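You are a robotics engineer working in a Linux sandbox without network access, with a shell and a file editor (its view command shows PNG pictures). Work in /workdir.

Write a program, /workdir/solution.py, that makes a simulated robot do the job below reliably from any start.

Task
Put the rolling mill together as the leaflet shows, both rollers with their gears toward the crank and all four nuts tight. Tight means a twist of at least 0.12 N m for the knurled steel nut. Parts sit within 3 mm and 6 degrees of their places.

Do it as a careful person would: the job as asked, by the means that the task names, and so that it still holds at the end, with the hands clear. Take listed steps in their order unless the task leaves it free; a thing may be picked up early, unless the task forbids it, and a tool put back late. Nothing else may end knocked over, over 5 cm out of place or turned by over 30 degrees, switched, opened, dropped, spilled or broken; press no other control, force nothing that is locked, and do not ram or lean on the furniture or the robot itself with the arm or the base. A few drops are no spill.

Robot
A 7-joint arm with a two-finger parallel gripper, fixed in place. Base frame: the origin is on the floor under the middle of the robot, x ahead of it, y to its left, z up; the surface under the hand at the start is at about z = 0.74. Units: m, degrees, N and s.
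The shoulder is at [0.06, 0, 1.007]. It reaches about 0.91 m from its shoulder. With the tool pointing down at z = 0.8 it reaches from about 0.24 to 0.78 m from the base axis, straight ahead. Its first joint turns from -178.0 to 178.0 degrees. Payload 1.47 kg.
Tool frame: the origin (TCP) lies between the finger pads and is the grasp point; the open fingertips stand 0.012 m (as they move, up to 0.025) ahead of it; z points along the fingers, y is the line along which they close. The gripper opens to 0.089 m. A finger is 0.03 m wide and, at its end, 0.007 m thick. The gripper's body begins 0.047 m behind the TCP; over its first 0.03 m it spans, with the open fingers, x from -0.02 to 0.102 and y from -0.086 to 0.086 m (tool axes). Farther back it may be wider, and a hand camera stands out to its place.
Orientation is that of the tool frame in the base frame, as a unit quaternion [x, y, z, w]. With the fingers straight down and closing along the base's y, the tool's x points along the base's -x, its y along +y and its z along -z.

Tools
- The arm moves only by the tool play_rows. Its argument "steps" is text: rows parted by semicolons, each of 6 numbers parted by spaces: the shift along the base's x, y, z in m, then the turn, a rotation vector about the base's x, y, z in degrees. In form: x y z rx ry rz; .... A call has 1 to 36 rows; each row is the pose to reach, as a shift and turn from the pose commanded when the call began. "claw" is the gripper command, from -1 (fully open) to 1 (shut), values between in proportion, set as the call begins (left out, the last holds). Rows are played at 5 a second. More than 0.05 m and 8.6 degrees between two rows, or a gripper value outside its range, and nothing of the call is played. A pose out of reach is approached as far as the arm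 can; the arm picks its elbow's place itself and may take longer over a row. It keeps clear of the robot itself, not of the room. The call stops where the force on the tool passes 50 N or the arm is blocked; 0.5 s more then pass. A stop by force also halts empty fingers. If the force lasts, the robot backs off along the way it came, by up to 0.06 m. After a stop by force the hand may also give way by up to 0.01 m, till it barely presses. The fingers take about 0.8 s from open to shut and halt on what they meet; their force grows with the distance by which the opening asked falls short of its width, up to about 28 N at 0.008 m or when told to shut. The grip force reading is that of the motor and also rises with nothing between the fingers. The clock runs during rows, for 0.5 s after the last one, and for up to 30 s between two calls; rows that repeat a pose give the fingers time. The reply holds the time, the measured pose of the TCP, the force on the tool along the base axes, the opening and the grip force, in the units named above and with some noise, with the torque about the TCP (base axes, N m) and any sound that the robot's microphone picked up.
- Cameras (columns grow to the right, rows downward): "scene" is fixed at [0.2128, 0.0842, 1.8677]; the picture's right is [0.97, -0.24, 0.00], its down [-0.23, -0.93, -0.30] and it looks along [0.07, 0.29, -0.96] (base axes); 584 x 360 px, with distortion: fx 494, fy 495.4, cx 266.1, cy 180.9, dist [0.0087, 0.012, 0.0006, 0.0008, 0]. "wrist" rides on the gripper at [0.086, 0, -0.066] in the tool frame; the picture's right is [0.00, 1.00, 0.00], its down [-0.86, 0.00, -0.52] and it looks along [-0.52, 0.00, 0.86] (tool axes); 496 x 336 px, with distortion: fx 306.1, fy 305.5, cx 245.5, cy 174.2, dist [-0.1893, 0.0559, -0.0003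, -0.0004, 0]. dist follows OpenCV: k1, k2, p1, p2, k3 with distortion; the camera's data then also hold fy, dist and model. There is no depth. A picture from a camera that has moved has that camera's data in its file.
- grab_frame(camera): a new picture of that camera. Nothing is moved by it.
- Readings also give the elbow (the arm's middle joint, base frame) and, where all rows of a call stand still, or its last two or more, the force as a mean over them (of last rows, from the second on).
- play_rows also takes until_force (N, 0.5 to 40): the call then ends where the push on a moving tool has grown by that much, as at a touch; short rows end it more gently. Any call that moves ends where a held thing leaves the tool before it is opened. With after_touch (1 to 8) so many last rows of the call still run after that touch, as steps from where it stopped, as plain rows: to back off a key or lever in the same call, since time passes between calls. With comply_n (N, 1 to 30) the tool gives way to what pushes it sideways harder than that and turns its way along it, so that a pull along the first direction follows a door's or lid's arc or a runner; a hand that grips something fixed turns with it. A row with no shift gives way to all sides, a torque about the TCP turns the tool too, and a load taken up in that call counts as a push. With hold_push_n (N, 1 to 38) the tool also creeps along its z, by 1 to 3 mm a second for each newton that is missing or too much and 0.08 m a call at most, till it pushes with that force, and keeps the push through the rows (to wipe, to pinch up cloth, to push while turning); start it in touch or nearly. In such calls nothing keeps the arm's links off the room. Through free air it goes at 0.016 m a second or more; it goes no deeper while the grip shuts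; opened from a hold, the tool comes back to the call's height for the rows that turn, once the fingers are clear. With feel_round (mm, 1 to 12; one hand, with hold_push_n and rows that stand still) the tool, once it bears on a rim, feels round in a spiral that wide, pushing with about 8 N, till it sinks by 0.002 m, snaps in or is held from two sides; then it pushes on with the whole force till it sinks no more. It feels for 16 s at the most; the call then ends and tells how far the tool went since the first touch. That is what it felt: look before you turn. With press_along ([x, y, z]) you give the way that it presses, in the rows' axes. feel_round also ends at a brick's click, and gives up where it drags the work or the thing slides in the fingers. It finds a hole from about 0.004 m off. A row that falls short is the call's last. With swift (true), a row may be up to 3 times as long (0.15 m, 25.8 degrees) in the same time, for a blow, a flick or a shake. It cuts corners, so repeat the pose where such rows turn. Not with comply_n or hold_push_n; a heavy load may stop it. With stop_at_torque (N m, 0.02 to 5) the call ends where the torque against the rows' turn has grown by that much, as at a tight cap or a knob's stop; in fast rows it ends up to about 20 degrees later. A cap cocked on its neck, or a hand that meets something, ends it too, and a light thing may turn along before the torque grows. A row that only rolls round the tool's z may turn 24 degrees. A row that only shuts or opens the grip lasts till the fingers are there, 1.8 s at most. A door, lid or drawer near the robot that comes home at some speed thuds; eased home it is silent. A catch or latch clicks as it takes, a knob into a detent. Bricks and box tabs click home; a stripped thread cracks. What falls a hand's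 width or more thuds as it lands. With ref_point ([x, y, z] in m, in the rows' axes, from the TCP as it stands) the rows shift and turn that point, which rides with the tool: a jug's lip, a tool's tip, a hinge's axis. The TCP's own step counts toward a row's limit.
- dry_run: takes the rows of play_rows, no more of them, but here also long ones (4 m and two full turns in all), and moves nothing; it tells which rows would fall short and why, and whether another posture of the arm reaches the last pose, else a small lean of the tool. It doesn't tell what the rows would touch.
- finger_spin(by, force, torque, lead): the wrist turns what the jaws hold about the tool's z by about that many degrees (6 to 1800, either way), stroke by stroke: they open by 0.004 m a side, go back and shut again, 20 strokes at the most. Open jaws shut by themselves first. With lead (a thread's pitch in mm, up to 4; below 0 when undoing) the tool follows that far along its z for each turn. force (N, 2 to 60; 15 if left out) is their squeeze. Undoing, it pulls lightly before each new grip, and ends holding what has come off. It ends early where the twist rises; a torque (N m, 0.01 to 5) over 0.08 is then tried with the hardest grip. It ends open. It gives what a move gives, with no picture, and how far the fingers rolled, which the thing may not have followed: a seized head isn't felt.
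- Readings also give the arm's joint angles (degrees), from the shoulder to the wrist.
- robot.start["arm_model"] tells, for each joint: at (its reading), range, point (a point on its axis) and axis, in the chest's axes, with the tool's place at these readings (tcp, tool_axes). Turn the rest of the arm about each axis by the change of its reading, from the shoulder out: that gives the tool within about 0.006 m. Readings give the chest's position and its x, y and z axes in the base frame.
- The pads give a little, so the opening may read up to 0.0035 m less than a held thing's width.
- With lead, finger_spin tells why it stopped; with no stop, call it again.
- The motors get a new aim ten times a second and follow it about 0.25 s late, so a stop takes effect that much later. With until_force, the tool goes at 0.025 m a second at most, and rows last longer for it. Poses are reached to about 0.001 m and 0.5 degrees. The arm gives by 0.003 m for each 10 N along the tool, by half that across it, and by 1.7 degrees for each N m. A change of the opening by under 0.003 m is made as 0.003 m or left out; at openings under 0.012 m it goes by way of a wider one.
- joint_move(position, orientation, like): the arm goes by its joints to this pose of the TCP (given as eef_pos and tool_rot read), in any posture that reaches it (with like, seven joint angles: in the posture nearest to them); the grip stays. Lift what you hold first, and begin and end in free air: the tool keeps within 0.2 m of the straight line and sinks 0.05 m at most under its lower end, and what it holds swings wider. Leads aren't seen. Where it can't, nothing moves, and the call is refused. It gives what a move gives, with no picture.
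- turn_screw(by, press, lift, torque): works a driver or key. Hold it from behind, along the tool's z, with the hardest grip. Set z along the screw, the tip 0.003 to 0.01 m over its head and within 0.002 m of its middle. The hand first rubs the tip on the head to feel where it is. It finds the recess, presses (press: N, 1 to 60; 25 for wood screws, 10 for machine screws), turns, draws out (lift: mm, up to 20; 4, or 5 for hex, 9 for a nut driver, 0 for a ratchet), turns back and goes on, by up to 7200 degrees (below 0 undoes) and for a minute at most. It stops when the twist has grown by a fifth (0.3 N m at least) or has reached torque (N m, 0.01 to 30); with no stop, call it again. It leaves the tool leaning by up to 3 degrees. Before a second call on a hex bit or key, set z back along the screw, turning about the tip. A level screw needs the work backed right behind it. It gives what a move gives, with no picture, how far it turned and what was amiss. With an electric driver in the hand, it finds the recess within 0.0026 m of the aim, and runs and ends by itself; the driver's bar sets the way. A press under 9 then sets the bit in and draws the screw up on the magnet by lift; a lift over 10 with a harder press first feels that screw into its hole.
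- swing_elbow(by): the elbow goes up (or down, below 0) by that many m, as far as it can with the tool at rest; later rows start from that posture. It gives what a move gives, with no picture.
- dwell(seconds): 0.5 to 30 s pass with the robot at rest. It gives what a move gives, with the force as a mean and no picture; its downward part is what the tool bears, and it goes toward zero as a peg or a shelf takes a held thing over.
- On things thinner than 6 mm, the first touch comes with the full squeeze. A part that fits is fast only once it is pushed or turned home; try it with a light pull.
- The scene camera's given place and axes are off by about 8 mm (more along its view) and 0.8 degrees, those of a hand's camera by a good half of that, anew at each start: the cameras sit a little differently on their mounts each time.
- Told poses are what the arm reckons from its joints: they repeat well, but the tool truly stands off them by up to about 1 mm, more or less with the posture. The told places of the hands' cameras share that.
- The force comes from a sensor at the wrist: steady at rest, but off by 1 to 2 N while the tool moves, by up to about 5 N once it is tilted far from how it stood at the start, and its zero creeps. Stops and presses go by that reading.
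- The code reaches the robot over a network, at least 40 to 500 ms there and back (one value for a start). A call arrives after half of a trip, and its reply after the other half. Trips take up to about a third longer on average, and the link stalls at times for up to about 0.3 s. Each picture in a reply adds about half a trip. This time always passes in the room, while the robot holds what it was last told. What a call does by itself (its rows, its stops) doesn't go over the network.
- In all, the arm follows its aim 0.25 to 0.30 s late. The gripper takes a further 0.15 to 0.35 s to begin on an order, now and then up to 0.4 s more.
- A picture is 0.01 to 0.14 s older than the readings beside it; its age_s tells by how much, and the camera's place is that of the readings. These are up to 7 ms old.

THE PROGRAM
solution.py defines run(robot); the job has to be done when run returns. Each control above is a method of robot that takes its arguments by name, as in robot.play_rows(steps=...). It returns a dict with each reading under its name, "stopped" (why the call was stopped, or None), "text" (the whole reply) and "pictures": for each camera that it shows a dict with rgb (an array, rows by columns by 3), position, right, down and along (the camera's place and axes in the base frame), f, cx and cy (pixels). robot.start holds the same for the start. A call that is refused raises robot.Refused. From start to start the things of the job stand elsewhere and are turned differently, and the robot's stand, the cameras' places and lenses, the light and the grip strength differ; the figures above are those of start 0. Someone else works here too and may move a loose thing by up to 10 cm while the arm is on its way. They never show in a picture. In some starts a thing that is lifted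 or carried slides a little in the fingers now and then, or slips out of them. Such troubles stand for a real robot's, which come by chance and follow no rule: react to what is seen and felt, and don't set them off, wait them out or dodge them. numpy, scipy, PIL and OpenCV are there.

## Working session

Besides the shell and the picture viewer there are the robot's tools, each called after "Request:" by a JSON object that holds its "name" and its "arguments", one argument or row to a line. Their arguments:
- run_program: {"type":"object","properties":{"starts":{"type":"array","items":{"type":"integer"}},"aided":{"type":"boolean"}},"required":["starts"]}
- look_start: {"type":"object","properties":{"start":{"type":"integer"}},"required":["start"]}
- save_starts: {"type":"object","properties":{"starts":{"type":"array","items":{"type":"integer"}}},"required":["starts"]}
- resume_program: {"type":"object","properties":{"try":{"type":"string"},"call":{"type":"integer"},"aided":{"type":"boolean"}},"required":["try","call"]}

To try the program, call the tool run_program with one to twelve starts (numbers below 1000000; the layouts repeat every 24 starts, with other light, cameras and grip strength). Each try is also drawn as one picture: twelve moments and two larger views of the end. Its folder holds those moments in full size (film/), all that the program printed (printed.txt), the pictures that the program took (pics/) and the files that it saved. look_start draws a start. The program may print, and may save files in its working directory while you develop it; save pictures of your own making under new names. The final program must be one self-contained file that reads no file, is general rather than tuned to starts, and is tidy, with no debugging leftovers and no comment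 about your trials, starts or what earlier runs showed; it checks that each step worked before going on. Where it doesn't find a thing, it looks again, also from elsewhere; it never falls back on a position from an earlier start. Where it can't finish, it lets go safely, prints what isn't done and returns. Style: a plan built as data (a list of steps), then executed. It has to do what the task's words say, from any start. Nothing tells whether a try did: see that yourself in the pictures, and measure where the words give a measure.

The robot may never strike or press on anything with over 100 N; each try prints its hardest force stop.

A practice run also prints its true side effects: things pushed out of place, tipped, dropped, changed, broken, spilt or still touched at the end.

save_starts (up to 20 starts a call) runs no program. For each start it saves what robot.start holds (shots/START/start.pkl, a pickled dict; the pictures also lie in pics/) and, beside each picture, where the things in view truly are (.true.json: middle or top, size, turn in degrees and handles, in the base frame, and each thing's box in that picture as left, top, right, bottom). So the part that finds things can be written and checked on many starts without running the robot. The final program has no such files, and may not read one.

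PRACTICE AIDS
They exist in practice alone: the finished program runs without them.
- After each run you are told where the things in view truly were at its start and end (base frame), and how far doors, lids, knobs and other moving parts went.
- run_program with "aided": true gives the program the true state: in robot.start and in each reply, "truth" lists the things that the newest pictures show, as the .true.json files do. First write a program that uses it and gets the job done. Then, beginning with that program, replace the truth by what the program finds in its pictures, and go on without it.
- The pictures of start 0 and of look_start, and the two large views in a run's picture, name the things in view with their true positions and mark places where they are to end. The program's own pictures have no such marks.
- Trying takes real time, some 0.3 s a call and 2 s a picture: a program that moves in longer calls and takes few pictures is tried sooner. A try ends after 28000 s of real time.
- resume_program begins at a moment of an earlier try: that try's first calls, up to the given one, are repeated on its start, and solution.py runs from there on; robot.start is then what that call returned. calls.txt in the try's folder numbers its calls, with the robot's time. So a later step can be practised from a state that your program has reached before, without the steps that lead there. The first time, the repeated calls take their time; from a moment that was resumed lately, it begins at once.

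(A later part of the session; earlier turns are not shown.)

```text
truly, at the start (base frame, m): tall bronze bearing middle [0.517, -0.327, 0.753], turned -115.0 degrees; low brass bearing middle [0.489, -0.159, 0.748], turned -147.0 degrees; dark bearing cap middle [0.634, -0.313, 0.749], turned 40.0 degrees; tall bronze bearing middle [0.455, -0.407, 0.753], turned -88.0 degrees; low brass bearing middle [0.44, -0.238, 0.748], turned -118.0 degrees; dark bearing cap middle [0.391, -0.347, 0.749], turned -26.0 degrees; steel roller middle [0.06, -0.661, 0.765], turned -47.0 degrees; steel roller middle [0.113, -0.713, 0.765], turned -47.0 degrees; red spring middle [0.536, -0.248, 0.75], turned -1.0 degrees; red spring middle [0.412, -0.118, 0.75], turned 165.0 degrees; red spring middle [0.314, -0.349, 0.75], turned -9.0 degrees; red spring middle [0.332, -0.146, 0.75], turned -7.0 degrees; green top bridge middle [0.249, -0.271, 0.752], turned -91.0 degrees; small brass gear middle [-0.05, -0.747, 0.752], turned -43.0 degrees; small brass gear middle [-0.14, -0.648, 0.752], turned 39.0 degrees; large gear with handle middle [0.15, -0.355, 0.766], turned -23.0 degrees
truly, at the end (base frame, m): tall bronze bearing middle [0.517, -0.327, 0.753], turned -115.0 degrees; low brass bearing middle [0.489, -0.159, 0.748], turned -147.0 degrees; dark bearing cap middle [0.634, -0.313, 0.749], turned 40.0 degrees; tall bronze bearing middle [0.455, -0.407, 0.753], turned -88.0 degrees; low brass bearing middle [0.44, -0.238, 0.748], turned -118.0 degrees; dark bearing cap middle [0.391, -0.347, 0.749], turned -26.0 degrees; steel roller middle [0.06, -0.661, 0.765], turned -47.0 degrees; steel roller middle [0.113, -0.713, 0.765], turned -47.0 degrees; red spring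 middle [0.536, -0.248, 0.75], turned -1.0 degrees; red spring middle [0.412, -0.118, 0.75], turned 165.0 degrees; red spring middle [0.314, -0.349, 0.75], turned -9.0 degrees; red spring middle [0.332, -0.146, 0.75], turned -7.0 degrees; green top bridge middle [0.249, -0.271, 0.752], turned -91.0 degrees; small brass gear middle [-0.05, -0.747, 0.752], turned -43.0 degrees; small brass gear middle [-0.14, -0.648, 0.752], turned 39.0 degrees; large gear with handle middle [0.15, -0.355, 0.766], turned -23.0 degrees
   112.6    0.    60.7 -108.1] [0.2863, -0.4453, 0.9453] [-61.0, 6.8, -2.3, 112.5, 0.5, 60.7, -108.5] 9.2 None
jm [ 0.2459 -0.485   0.9691] [ -80.4   23.2    0.    87.7   24.8   88.5 -130.4] [0.247, -0.4843, 0.9696] [-79.6, 23.1, -0.9, 87.8, 25.1, 88.6, -130.2] 11.8 None
jm [ 0.3203 -0.4699  0.9666] [-61.   12.9   0.  100.9  -0.   66.2 -46. ] [0.3201, -0.47, 0.9659] [-58.8, 13.1, -2.6, 100.7, 0.7, 66.5, -46.7] 15.4 None
jm [ 0.2861 -0.5041  0.9666] [-65.8  15.9   0.   96.9   0.   67.2   9.2] [0.2859, -0.5044, 0.9669] [-65.5, 15.9, -0.3, 96.8, 0.0, 67.3, 9.1] 17.7 None
jm [ 0.3012 -0.4297  0.9691] [-48.2   2.8   0.  117.6 -35.4  62.7 104.3] [0.3008, -0.4296, 0.9688] [-45.6, 2.7, -2.6, 117.9, -35.5, 62.4, 104.4] 20.7 None
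jm [ 0.2612 -0.4697  0.9452] [-66.8   8.9   0.  109.8   0.   61.3  68.2] [0.2615, -0.4697, 0.9451] [-65.0, 9.0, -1.8, 109.6, 0.3, 61.5, 67.9] 22.6 None
jm [ 0.2251 -0.4574  0.9666] [-70.1   3.3   0.  113.2  -0.   63.5 109.9] [0.2242, -0.4571, 0.9662] [-63.6, 3.0, -6.8, 113.6, 0.5, 63.1, 109.5] 24.6 None
jm [ 0.0126 -0.4793  0.9691] [-104.9   -7.1    0.   131.1   38.2   46.1  -84.5] [0.0129, -0.4793, 0.9688] [-100.6, -7.1, -4.1, 131.2, 37.7, 45.8, -84.1] 29.6 None
jm [-0.1358 -0.6278  0.9691] [-116.1   29.3    0.    83.    33.8   61.3  -86. ] [-0.1366, -0.6278, 0.9683] [-115.0, 29.5, -1.5, 82.9, 34.6, 61.6, -86.5] 31.7 None
none [0.42, 0.11, 0]
jm [ 0.1824 -0.649   0.9691] [-83.6  21.4   0.   98.   30.3  39.6 -58.7] [0.1818, -0.6488, 0.9692] [-85.5, 21.4, 2.1, 98.0, 29.0, 39.3, -57.8] 33.6 None
jm [ 0.3308 -0.5005  0.9691] [-62.8   2.6   0.  125.1  22.6  24.2 -36.2] [0.3304, -0.5, 0.969] [-68.3, 2.6, 5.5, 125.1, 21.6, 24.4, -35.5] 35.4 None
jm [ 0.4793 -0.352   0.9691] [-39.9  -1.9   0.  131.6  -7.9  19.6  11.9] [0.4793, -0.3517, 0.9694] [-54.4, -1.9, 14.6, 131.5, -6.6, 19.6, 10.8] 37.6 None
jm [ 0.6278 -0.2035  0.9691] [-17.    9.6   0.  115.3 -28.5  30.4  49.6] [0.6279, -0.2036, 0.9695] [-17.5, 9.5, 0.4, 115.2, -28.4, 30.3, 49.4] 39.5 None
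jm [ 0.4581 -0.0338  0.9691] [  4.1 -26.7   0.  149.9 -36.2  41.3  73.5] [0.4577, -0.0333, 0.9695] [2.6, -26.9, 1.4, 150.2, -35.5, 40.7, 73.0] 41.5 None
jm [ 0.3411 -0.2137  0.9724] [-35.8 -38.5   0.  156.1  -4.6  42.7  12.1] [0.3405, -0.2141, 0.9721] [-35.4, -38.6, -0.6, 156.2, -5.0, 42.6, 12.3] 43.9 None
refused it found no way there; nothing moved
jm [ 0.1926 -0.3622  0.9724] [-74.  -29.    0.  149.1  14.   43.1 -37.8] [0.1924, -0.3622, 0.9719] [-71.7, -28.9, -2.3, 149.1, 12.6, 42.9, -37.1] 46.2 None

start 8: the program ran to its end; ended at 52 s after 35 calls; force stops 0; side effects: none; picture: runs/008_start8/film.png
truly, at the start (base frame, m): tall bronze bearing middle [0.267, 0.509, 0.753], turned -1.0 degrees; low brass bearing middle [0.202, 0.416, 0.748], turned -128.0 degrees; dark bearing cap middle [0.22, 0.584, 0.749], turned 96.0 degrees; tall bronze bearing middle [0.547, 0.556, 0.753], turned 70.0 degrees; low brass bearing middle [0.371, 0.515, 0.748], turned 51.0 degrees; dark bearing cap middle [0.394, 0.67, 0.749], turned 142.0 degrees; steel roller middle [0.696, 0.237, 0.765], turned 43.0 degrees; steel roller middle [0.749, 0.289, 0.765], turned 43.0 degrees; red spring middle [0.452, 0.57, 0.75], turned 148.0 degrees; red spring middle [0.148, 0.65, 0.75], turned 97.0 degrees; red spring middle [0.295, 0.686, 0.75], turned -51.0 degrees; red spring middle [0.232, 0.703, 0.75], turned 98.0 degrees; green top bridge middle [0.36, 0.375, 0.752], turned -110.0 degrees; small brass gear middle [0.546, 0.144, 0.752], turned 127.0 degrees; small brass gear middle [0.659, 0.063, 0.752], turned 51.0 degrees; large gear with handle middle [0.566, 0.347, 0.766], turned 78.0 degrees
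truly, at the end (base frame, m): tall bronze bearing middle [0.267, 0.509, 0.753], turned -1.0 degrees; low brass bearing middle [0.202, 0.416, 0.748], turned -128.0 degrees; dark bearing cap middle [0.22, 0.584, 0.749], turned 96.0 degrees; tall bronze bearing middle [0.547, 0.556, 0.753], turned 70.0 degrees; low brass bearing middle [0.371, 0.515, 0.748], turned 51.0 degrees; dark bearing cap middle [0.394, 0.67, 0.749], turned 142.0 degrees; steel roller middle [0.696, 0.237, 0.765], turned 43.0 degrees; steel roller middle [0.749, 0.289, 0.765], turned 43.0 degrees; red spring middle [0.452, 0.57, 0.75], turned 148.0 degrees; red spring middle [0.148, 0.65, 0.75], turned 97.0 degrees; red spring middle [0.295, 0.686, 0.75], turned -51.0 degrees; red spring middle [0.232, 0.703, 0.75], turned 98.0 degrees; green top bridge middle [0.36, 0.375, 0.752], turned -110.0 degrees; small brass gear middle [0.546, 0.144, 0.752], turned 127.0 degrees; small brass gear middle [0.659, 0.063, 0.752], turned 51.0 degrees; large gear with handle middle [0.566, 0.347, 0.766], turned 78.0 degrees
.     0.    85.3   -0.    70.7 -130.4] [0.4435, 0.4506, 0.9672] [52.4, 23.9, -3.5, 85.5, 1.4, 70.6, -131.2] 4.4 None
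jm [0.48   0.4628 0.9452] [ 47.8  32.    0.   76.6   0.   71.4 -87.2] [0.4805, 0.4627, 0.9455] [46.3, 32.0, 1.9, 76.5, -0.9, 71.5, -86.7] 7.7 None
jm [0.52   0.4229 0.9691] [  31.6   36.7    0.    68.7   30.3   83.5 -109.3] [0.52, 0.4228, 0.9696] [30.0, 36.7, 2.5, 68.8, 28.8, 83.1, -108.4] 10.1 None
jm [0.5049 0.4973 0.9666] [ 48.2  44.1   0.   53.3   0.   82.6 -26.8] [0.5054, 0.4974, 0.9667] [48.0, 44.5, 0.4, 52.7, -0.4, 83.0, -26.8] 13.4 None
jm [0.5391 0.4631 0.9666] [44.  43.8  0.  53.9 -0.  82.3 29. ] [0.5393, 0.4637, 0.9675] [44.3, 44.0, -0.4, 53.3, 0.2, 82.7, 29.2] 16.2 None
jm [0.4647 0.4782 0.9691] [ 60.8  38.6   0.   65.6 -29.8  85.7 110.7] [0.4645, 0.4784, 0.9697] [60.9, 38.6, -0.2, 65.5, -29.5, 85.8, 110.3] 19.4 None
jm [0.5047 0.4382 0.9452] [44.6 31.8  0.  76.9 -0.  71.3 89.6] [0.5041, 0.4388, 0.9451] [44.1, 31.8, 0.8, 77.0, -0.4, 71.2, 89.5] 21.7 None
jm [0.4924 0.4021 0.9666] [ 42.9  23.7   0.   85.8   0.   70.6 132.9] [0.4924, 0.4017, 0.9665] [43.3, 23.8, -0.6, 85.5, 0.3, 70.9, 132.6] 24.4 None
jm [0.5143 0.1896 0.9691] [ 20.3 -11.    0.  139.   29.1  26.2 -48. ] [0.5147, 0.1897, 0.9701] [21.1, -11.0, -0.8, 138.9, 28.3, 26.4, -47.2] 29.6 None
jm [0.6628 0.0412 0.9691] [ -1.8  12.5   0.  109.2  34.7  41.3 -69.8] [0.6626, 0.0403, 0.9685] [-1.8, 12.6, -0.1, 109.2, 34.6, 41.4, -69.9] 31.9 None
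jm [0.8325 0.2109 0.9691] [ 11.2  57.1   0.   40.9  19.9  57.1 -41. ] [0.8326, 0.2108, 0.9688] [11.4, 57.4, -0.5, 40.3, 20.5, 57.5, -41.2] 34.9 None
jm [0.684  0.3594 0.9691] [ 28.4  30.2   0.   87.1  15.4  33.8 -27.2] [0.6833, 0.3602, 0.9696] [30.0, 30.0, -1.9, 87.4, 17.1, 33.5, -28.2] 37.5 None
jm [0.5355 0.5078 0.9691] [47.  24.7  0.  96.3 -2.2 28.1  3.7] [0.5369, 0.5071, 0.9696] [46.6, 24.6, 0.4, 96.4, -2.3, 27.9, 3.7] 40.6 None
jm [0.387  0.6563 0.9691] [ 65.6  33.4   0.   81.8 -17.6  36.8  32.1] [0.3886, 0.6559, 0.9699] [65.6, 33.5, -0.1, 81.3, -17.7, 37.4, 32.2] 42.8 None
none [-0.42, 0.11, 0]
jm [0.0688 0.6351 0.9691] [ 95.3  18.9   0.  100.2 -34.   45.2  71.3] [0.0699, 0.6345, 0.9701] [94.4, 18.8, 1.0, 100.1, -34.4, 45.6, 71.3] 45.3 None
jm [0.2173 0.4866 0.9691] [ 75.3  -6.7   0.  134.  -32.2  29.2  55.4] [0.2172, 0.4877, 0.9697] [80.3, -6.5, -4.8, 133.5, -32.9, 29.9, 55.7] 48.5 None
jm [0.3658 0.3381 0.9691] [ 48.  -19.7   0.  149.3  -4.6  19.5   6.9] [0.3649, 0.3381, 0.9689] [47.1, -19.8, 1.0, 149.5, -3.6, 19.2, 6.1] 51.1 None

start 9: the program ran to its end; ended at 41 s after 37 calls; force stops 0; side effects: none; picture: runs/008_start9/film.png
truly, at the start (base frame, m): tall bronze bearing middle [0.086, 0.445, 0.753], turned -33.0 degrees; low brass bearing middle [0.355, 0.626, 0.748], turned 46.0 degrees; dark bearing cap middle [0.144, 0.346, 0.749], turned 46.0 degrees; tall bronze bearing middle [0.133, 0.551, 0.753], turned 84.0 degrees; low brass bearing middle [0.34, 0.524, 0.748], turned 0.0 degrees; dark bearing cap middle [0.251, 0.567, 0.749], turned 24.0 degrees; steel roller middle [0.696, 0.096, 0.765], turned 43.0 degrees; steel roller middle [0.749, 0.148, 0.765], turned 43.0 degrees; red spring middle [0.443, 0.518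, 0.75], turned 158.0 degrees; red spring middle [0.52, 0.399, 0.75], turned 12.0 degrees; red spring middle [0.194, 0.278, 0.75], turned -45.0 degrees; red spring middle [0.412, 0.208, 0.75], turned 77.0 degrees; green top bridge middle [0.261, 0.362, 0.752], turned -66.0 degrees; small brass gear middle [0.743, -0.034, 0.752], turned -40.0 degrees; small brass gear middle [0.642, 0.017, 0.752], turned 4.0 degrees; large gear with handle middle [0.382, 0.268, 0.766], turned 39.0 degrees
truly, at the end (base frame, m): tall bronze bearing middle [0.086, 0.445, 0.753], turned -33.0 degrees; low brass bearing middle [0.355, 0.626, 0.748], turned 46.0 degrees; dark bearing cap middle [0.144, 0.346, 0.749], turned 46.0 degrees; tall bronze bearing middle [0.133, 0.551, 0.753], turned 84.0 degrees; low brass bearing middle [0.34, 0.524, 0.748], turned 0.0 degrees; dark bearing cap middle [0.251, 0.567, 0.749], turned 24.0 degrees; steel roller middle [0.696, 0.096, 0.765], turned 43.0 degrees; steel roller middle [0.749, 0.148, 0.765], turned 43.0 degrees; red spring middle [0.443, 0.518, 0.75], turned 158.0 degrees; red spring middle [0.52, 0.399, 0.75], turned 12.0 degrees; red spring middle [0.194, 0.278, 0.75], turned -45.0 degrees; red spring middle [0.412, 0.208, 0.75], turned 77.0 degrees; green top bridge middle [0.261, 0.362, 0.752], turned -66.0 degrees; small brass gear middle [0.743, -0.034, 0.752], turned -40.0 degrees; small brass gear middle [0.642, 0.017, 0.752], turned 4.0 degrees; large gear with handle middle [0.382, 0.268, 0.766], turned 39.0 degrees
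  12.3   0.  105.3   0.   62.4 -97.5] [0.4796, 0.3226, 0.9452] [39.8, 12.6, -2.5, 104.8, 0.7, 62.9, -97.7] 4.5 None
jm [0.52   0.2819 0.9691] [  19.6   23.     0.    88.8   27.9   83.6 -122.3] [0.5196, 0.2822, 0.9696] [18.6, 23.0, 1.4, 88.7, 27.4, 83.5, -122.0] 6.2 None
jm [0.5049 0.3563 0.9666] [ 38.7  19.4   0.   92.    0.   68.6 -36.3] [0.5048, 0.3566, 0.9666] [40.6, 19.4, -2.3, 92.0, 0.9, 68.5, -37.0] 8.8 None
jm [0.5391 0.3221 0.9666] [33.9 20.9  0.  89.8 -0.  69.3 18.9] [0.5394, 0.3223, 0.9665] [34.7, 21.0, -1.0, 89.6, 0.4, 69.4, 18.7] 10.9 None
jm [0.4647 0.3372 0.9691] [ 52.1  12.9   0.  104.1 -32.8  70.6 110.4] [0.4646, 0.3375, 0.9691] [55.4, 12.9, -3.5, 104.2, -32.2, 70.3, 110.1] 13.7 None
jm [0.5047 0.2972 0.9452] [ 33.8  13.4   0.  103.9   0.   62.8  78.8] [0.5044, 0.2974, 0.9451] [34.5, 13.2, -0.7, 104.2, 0.0, 62.4, 78.6] 15.4 None
jm [0.4924 0.2611 0.9666] [ 31.1   6.8   0.  108.9  -0.   64.4 121.1] [0.4927, 0.2606, 0.9666] [35.6, 6.6, -4.8, 109.2, 0.6, 64.0, 120.7] 17.2 None
jm [0.5143 0.0486 0.9691] [ -0.8 -15.    0.  140.3  36.9  37.9 -72.1] [0.5144, 0.0488, 0.9691] [1.3, -14.9, -2.1, 140.3, 36.4, 37.8, -71.7] 22.0 None
jm [ 0.6628 -0.0998  0.9691] [-17.4  17.4   0.  101.2  35.5  51.8 -82.5] [0.6626, -0.1005, 0.9693] [-17.2, 17.6, -0.5, 100.7, 35.7, 52.4, -82.5] 23.8 None
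jm [0.8325 0.0699 0.9691] [ -0.2  51.1   0.   50.3  25.5  58.3 -54.9] [0.8325, 0.0696, 0.9688] [-1.0, 51.4, 1.4, 49.9, 24.4, 58.5, -54.6] 25.8 None
jm [0.684  0.2184 0.9691] [ 16.4  20.    0.  101.   26.2  34.  -47.2] [0.6837, 0.2184, 0.9691] [13.3, 20.0, 3.6, 101.3, 24.6, 33.4, -46.4] 27.8 None
jm [0.5355 0.3668 0.9691] [ 37.3   7.6   0.  119.9  10.7  22.  -16.5] [0.5364, 0.3658, 0.9695] [32.2, 7.7, 5.0, 119.6, 9.2, 22.5, -15.7] 30.2 None
jm [0.387  0.5153 0.9691] [ 58.5   9.6   0.  116.8 -17.   24.2  27.2] [0.3878, 0.5151, 0.9688] [57.7, 9.7, 0.8, 116.6, -17.2, 24.4, 27.2] 32.2 None
jm [0.2385 0.6638 0.9691] [ 78.6  25.7   0.   92.2 -27.1  38.7  51.4] [0.2394, 0.6629, 0.9697] [75.8, 25.6, 3.3, 92.2, -29.1, 39.2, 52.4] 33.7 None
jm [0.0688 0.4941 0.9691] [ 96.5  -6.6   0.  131.4 -37.7  41.2  77.3] [0.0687, 0.4938, 0.9691] [99.1, -6.7, -2.6, 131.5, -37.8, 41.2, 77.2] 36.3 None
jm [0.2173 0.3456 0.9691] [ 69.3 -36.2   0.  159.4 -24.7  30.5  42.8] [0.2178, 0.345, 0.9684] [70.6, -36.3, -1.5, 159.4, -26.4, 30.7, 43.9] 38.1 None
jm [0.3658 0.1971 0.9691] [ 30.6 -41.9   0.  163.7  15.4  28.8 -25.9] [0.3659, 0.1975, 0.969] [30.7, -41.7, -0.1, 163.5, 15.1, 28.9, -25.6] 40.5 None

start 10: the program ran to its end; ended at 42 s after 35 calls; force stops 0; side effects: none; picture: runs/008_start10/film.png
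truly, at the start (base frame, m): tall bronze bearing middle [0.209, 0.384, 0.753], turned -122.0 degrees; low brass bearing middle [0.33, 0.582, 0.748], turned -76.0 degrees; dark bearing cap middle [0.325, 0.4, 0.749], turned -126.0 degrees; tall bronze bearing middle [0.498, 0.567, 0.753], turned 89.0 degrees; low brass bearing middle [0.222, 0.593, 0.748], turned -43.0 degrees; dark bearing cap middle [0.181, 0.745, 0.749], turned 176.0 degrees; steel roller middle [0.696, 0.237, 0.765], turned 43.0 degrees; steel roller middle [0.749, 0.289, 0.765], turned 43.0 degrees; red spring middle [0.206, 0.457, 0.75], turned -157.0 degrees; red spring middle [0.095, 0.551, 0.75], turned -26.0 degrees; red spring middle [0.368, 0.508, 0.75], turned 129.0 degrees; red spring middle [0.438, 0.518, 0.75], turned 85.0 degrees; green top bridge middle [0.457, 0.194, 0.752], turned 135.0 degrees; small brass gear middle [0.612, 0.41, 0.752], turned 135.0 degrees; small brass gear middle [0.493, 0.301, 0.752], turned 114.0 degrees; large gear with handle middle [0.387, 0.444, 0.766], turned 54.0 degrees
truly, at the end (base frame, m): tall bronze bearing middle [0.209, 0.384, 0.753], turned -122.0 degrees; low brass bearing middle [0.33, 0.582, 0.748], turned -76.0 degrees; dark bearing cap middle [0.325, 0.4, 0.749], turned -126.0 degrees; tall bronze bearing middle [0.498, 0.567, 0.753], turned 89.0 degrees; low brass bearing middle [0.222, 0.593, 0.748], turned -43.0 degrees; dark bearing cap middle [0.181, 0.745, 0.749], turned 176.0 degrees; steel roller middle [0.696, 0.237, 0.765], turned 43.0 degrees; steel roller middle [0.749, 0.289, 0.765], turned 43.0 degrees; red spring middle [0.206, 0.457, 0.75], turned -157.0 degrees; red spring middle [0.095, 0.551, 0.75], turned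 -26.0 degrees; red spring middle [0.368, 0.508, 0.75], turned 129.0 degrees; red spring middle [0.438, 0.518, 0.75], turned 85.0 degrees; green top bridge middle [0.457, 0.194, 0.752], turned 135.0 degrees; small brass gear middle [0.612, 0.41, 0.752], turned 135.0 degrees; small brass gear middle [0.493, 0.301, 0.752], turned 114.0 degrees; large gear with handle middle [0.387, 0.444, 0.766], turned 54.0 degrees
.6   24.     0.    85.3   -0.    70.7 -130.4] [0.443, 0.4504, 0.9658] [47.5, 24.1, 2.8, 85.3, -1.4, 70.9, -129.7] 2.6 None
jm [0.48   0.4628 0.9452] [ 47.8  32.    0.   76.6   0.   71.4 -87.2] [0.4804, 0.463, 0.9453] [46.6, 32.3, 1.6, 76.1, -1.0, 71.8, -86.9] 4.7 None
jm [0.52   0.4229 0.9691] [  31.6   36.7    0.    68.7   30.3   83.5 -109.3] [0.5195, 0.4231, 0.9692] [30.2, 36.7, 2.4, 68.9, 28.9, 83.0, -108.6] 6.6 None
jm [0.5049 0.4973 0.9666] [ 48.2  44.1   0.   53.3   0.   82.6 -26.8] [0.5057, 0.4974, 0.9675] [47.8, 44.3, 0.7, 52.9, -0.5, 82.8, -26.6] 9.4 None
jm [0.5391 0.4631 0.9666] [44.  43.8  0.  53.9 -0.  82.3 29. ] [0.5391, 0.4635, 0.9667] [44.1, 43.6, -0.1, 54.1, 0.1, 82.1, 28.9] 11.8 None
jm [0.4647 0.4782 0.9691] [ 60.8  38.6   0.   65.6 -29.8  85.7 110.7] [0.4651, 0.4787, 0.9692] [61.0, 38.6, -0.5, 65.6, -29.4, 85.6, 110.4] 14.6 None
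jm [0.5047 0.4382 0.9452] [44.6 31.8  0.  76.9 -0.  71.3 89.6] [0.5045, 0.4388, 0.9458] [44.5, 32.0, 0.3, 76.5, -0.3, 71.6, 89.8] 16.4 None
jm [0.4924 0.4021 0.9666] [ 42.9  23.7   0.   85.8   0.   70.6 132.9] [0.492, 0.4015, 0.9664] [43.3, 23.8, -0.6, 85.6, 0.2, 70.9, 132.9] 18.5 None
jm [0.5143 0.1896 0.9691] [ 20.3 -11.    0.  139.   29.1  26.2 -48. ] [0.5139, 0.1898, 0.9688] [22.0, -11.0, -1.6, 139.3, 29.1, 25.9, -48.0] 23.2 None
jm [0.6628 0.0412 0.9691] [ -1.8  12.5   0.  109.2  34.7  41.3 -69.8] [0.6631, 0.041, 0.9691] [-1.5, 12.6, -0.4, 109.1, 34.8, 41.5, -70.0] 25.1 None
jm [0.8325 0.2109 0.9691] [ 11.2  57.1   0.   40.9  19.9  57.1 -41. ] [0.8326, 0.2105, 0.9693] [11.5, 57.6, -0.9, 39.9, 20.7, 57.8, -41.0] 27.7 None
jm [0.684  0.3594 0.9691] [ 28.4  30.2   0.   87.1  15.4  33.8 -27.2] [0.6838, 0.3588, 0.9697] [28.1, 30.0, 0.3, 87.3, 15.1, 33.6, -27.1] 29.9 None
jm [0.5355 0.5078 0.9691] [47.  24.7  0.  96.3 -2.2 28.1  3.7] [0.5369, 0.5078, 0.9688] [47.1, 24.9, -0.2, 96.0, -1.8, 28.3, 3.4] 32.5 None
jm [0.387  0.6563 0.9691] [ 65.6  33.4   0.   81.8 -17.6  36.8  32.1] [0.3883, 0.6565, 0.9689] [65.3, 33.5, 0.2, 81.6, -18.2, 36.9, 32.6] 34.3 None
none [-0.42, 0.11, 0]
jm [0.0688 0.6351 0.9691] [ 95.3  18.9   0.  100.2 -34.   45.2  71.3] [0.0689, 0.6347, 0.9694] [94.1, 18.8, 1.4, 100.4, -34.7, 45.2, 71.8] 36.4 None
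jm [0.2173 0.4866 0.9691] [ 75.3  -6.7   0.  134.  -32.2  29.2  55.4] [0.2186, 0.4863, 0.969] [79.8, -6.7, -4.6, 134.0, -32.8, 29.3, 55.5] 38.5 None
jm [0.3658 0.3381 0.9691] [ 48.  -19.7   0.  149.3  -4.6  19.5   6.9] [0.3654, 0.339, 0.9693] [47.1, -19.6, 1.0, 149.3, -4.0, 19.3, 6.7] 41.4 None

start 11: the program ran to its end; ended at 48 s after 37 calls; force stops 0; side effects: none; picture: runs/008_start11/film.png
truly, at the start (base frame, m): tall bronze bearing middle [0.723, 0.372, 0.753], turned 137.0 degrees; low brass bearing middle [0.554, 0.269, 0.748], turned -75.0 degrees; dark bearing cap middle [0.415, 0.24, 0.749], turned -61.0 degrees; tall bronze bearing middle [0.641, 0.252, 0.753], turned -148.0 degrees; low brass bearing middle [0.611, 0.132, 0.748], turned -43.0 degrees; dark bearing cap middle [0.486, 0.357, 0.749], turned -17.0 degrees; steel roller middle [0.51, -0.325, 0.765], turned -2.0 degrees; steel roller middle [0.584, -0.325, 0.765], turned -2.0 degrees; red spring middle [0.564, 0.219, 0.75], turned 7.0 degrees; red spring middle [0.335, -0.053, 0.75], turned 102.0 degrees; red spring middle [0.594, 0.07, 0.75], turned -172.0 degrees; red spring middle [0.547, 0.148, 0.75], turned 55.0 degrees; green top bridge middle [0.38, 0.125, 0.752], turned -141.0 degrees; small brass gear middle [0.616, -0.089, 0.752], turned -165.0 degrees; small brass gear middle [0.35, -0.253, 0.752], turned 13.0 degrees; large gear with handle middle [0.5, -0.152, 0.766], turned 110.0 degrees
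truly, at the end (base frame, m): tall bronze bearing middle [0.723, 0.372, 0.753], turned 137.0 degrees; low brass bearing middle [0.554, 0.269, 0.748], turned -75.0 degrees; dark bearing cap middle [0.415, 0.24, 0.749], turned -61.0 degrees; tall bronze bearing middle [0.641, 0.252, 0.753], turned -148.0 degrees; low brass bearing middle [0.611, 0.132, 0.748], turned -43.0 degrees; dark bearing cap middle [0.486, 0.357, 0.749], turned -17.0 degrees; steel roller middle [0.51, -0.325, 0.765], turned -2.0 degrees; steel roller middle [0.584, -0.325, 0.765], turned -2.0 degrees; red spring middle [0.564, 0.219, 0.75], turned 7.0 degrees; red spring middle [0.335, -0.053, 0.75], turned 102.0 degrees; red spring middle [0.594, 0.07, 0.75], turned -172.0 degrees; red spring middle [0.547, 0.148, 0.75], turned 55.0 degrees; green top bridge middle [0.38, 0.125, 0.752], turned -141.0 degrees; small brass gear middle [0.616, -0.089, 0.752], turned -165.0 degrees; small brass gear middle [0.35, -0.253, 0.752], turned 13.0 degrees; large gear with handle middle [0.5, -0.152, 0.766], turned 110.0 degrees
.0125, 0.9458] [1.1, -0.9, -2.7, 121.6, 0.1, 59.5, -91.4] 9.4 None
jm [ 0.517  -0.0691  0.9691] [ -22.3    6.5    0.   111.1   29.3   77.  -122.7] [0.5167, -0.0699, 0.9687] [-21.8, 6.4, -0.5, 111.3, 29.2, 76.8, -122.9] 11.1 None
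jm [ 0.5589 -0.0058  0.9666] [ -0.7   5.6   0.  110.3  -0.   64.1 -30.7] [0.5588, -0.0051, 0.9669] [-5.0, 5.7, 4.6, 110.1, -0.6, 64.3, -30.2] 13.9 None
jm [ 0.5589 -0.0542  0.9666] [ -6.2   6.2   0.  109.6   0.   64.2  23.8] [0.5586, -0.0542, 0.9666] [-5.5, 6.3, -0.8, 109.4, 0.3, 64.5, 23.9] 15.9 None
jm [0.517  0.0091 0.9691] [ 15.2   2.8   0.  116.2 -31.4  72.7 117.8] [0.5168, 0.009, 0.9693] [10.0, 2.7, 5.4, 116.4, -31.8, 72.7, 118.1] 18.8 None
jm [ 0.517  -0.0474  0.9452] [ -5.9  -0.6   0.  121.3   0.   59.2  84.1] [0.5173, -0.0475, 0.9454] [-1.4, -0.6, -4.5, 121.4, 0.0, 59.2, 84.0] 20.5 None
jm [ 0.4828 -0.0642  0.9666] [ -8.6  -7.8   0.  125.5  -0.   62.2 126.4] [0.4826, -0.0639, 0.9667] [-4.2, -8.0, -4.3, 125.8, -0.6, 62.0, 127.0] 22.3 None
jm [ 0.348  -0.23    0.9691] [-48.5 -34.4   0.  155.5  34.7  42.7 -71. ] [0.3477, -0.2301, 0.9696] [-47.7, -34.5, -0.7, 155.5, 33.7, 42.6, -70.4] 27.2 None
jm [ 0.348  -0.44    0.9691] [-66.3   2.7   0.  119.5  37.5  50.8 -88.8] [0.3482, -0.4397, 0.9694] [-63.2, 2.7, -3.1, 119.5, 37.4, 50.8, -88.7] 29.8 None
jm [ 0.588  -0.44    0.9691] [-45.1  27.9   0.   87.7  30.6  45.7 -63.1] [0.5894, -0.4391, 0.9686] [-46.6, 28.0, 2.3, 87.7, 28.6, 45.3, -61.8] 31.4 None
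jm [ 0.588  -0.23    0.9691] [-25.9   4.5   0.  121.8  28.4  28.2 -48.1] [0.5878, -0.2295, 0.9701] [-29.5, 4.4, 3.6, 121.8, 27.6, 28.3, -47.3] 33.9 None
jm [ 0.588  -0.02    0.9691] [ -2.2  -5.4   0.  135.6   3.5  18.8  -5.3] [0.5879, -0.02, 0.9692] [-3.4, -5.4, 1.2, 135.6, 3.9, 19.0, -5.6] 35.8 None
jm [0.588  0.19   0.9691] [ 21.5   1.5   0.  126.  -25.9  25.6  42.3] [0.5885, 0.1893, 0.9688] [5.3, 1.7, 16.2, 125.9, -26.7, 25.8, 42.8] 38.5 None
jm [0.588  0.4    0.9691] [ 42.   22.4   0.   96.2 -31.2  41.7  61.9] [0.5877, 0.3993, 0.9696] [42.0, 22.3, -0.1, 96.3, -31.2, 41.8, 61.9] 40.3 None
jm [0.348  0.4    0.9691] [ 64.   -4.    0.  127.4 -38.1  48.7  87.7] [0.3481, 0.3994, 0.9689] [55.2, -4.1, 8.6, 127.6, -37.6, 48.3, 87.5] 42.7 None
jm [0.348  0.19   0.9691] [ 42.9 -42.3   0.  160.9 -31.5  42.1  63.1] [0.3478, 0.1898, 0.9692] [41.4, -42.6, 1.3, 161.3, -30.1, 41.4, 61.8] 45.3 None
jm [ 0.3925 -0.02    0.9724] [ -4.2 -43.9   0.  159.2   2.   44.8  -5.4] [0.3922, -0.0198, 0.9728] [-4.0, -44.0, -0.2, 159.1, 2.0, 45.0, -5.3] 47.6 None
```

```bash
cd /workdir && ls && ls runs && wc -l *.py
```

```text
kin.py
lib0.py
m1.pkl
m1.py
m2.pkl
m2.py
m3.py
m4.py
m4_00.pkl
m4_10.pkl
m4_11.pkl
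m5.py
m6.py
m7.py
m8.py
mont.py
pics
runs
shape.py
shots
solution.py
start0
tools.py
v
vis.py
002_start1
003_start0
004_start0
005_start3
006_start3
007_start3
008_start0
008_start1
008_start10
008_start11
008_start2
008_start3
008_start4
008_start5
008_start6
008_start7
008_start8
008_start9
   13 kin.py
   68 lib0.py
   22 m1.py
   19 m2.py
   35 m3.py
   47 m4.py
   25 m5.py
   14 m6.py
   10 m7.py
   25 m8.py
   15 mont.py
   36 shape.py
   87 solution.py
   14 tools.py
  105 vis.py
  535 total
```

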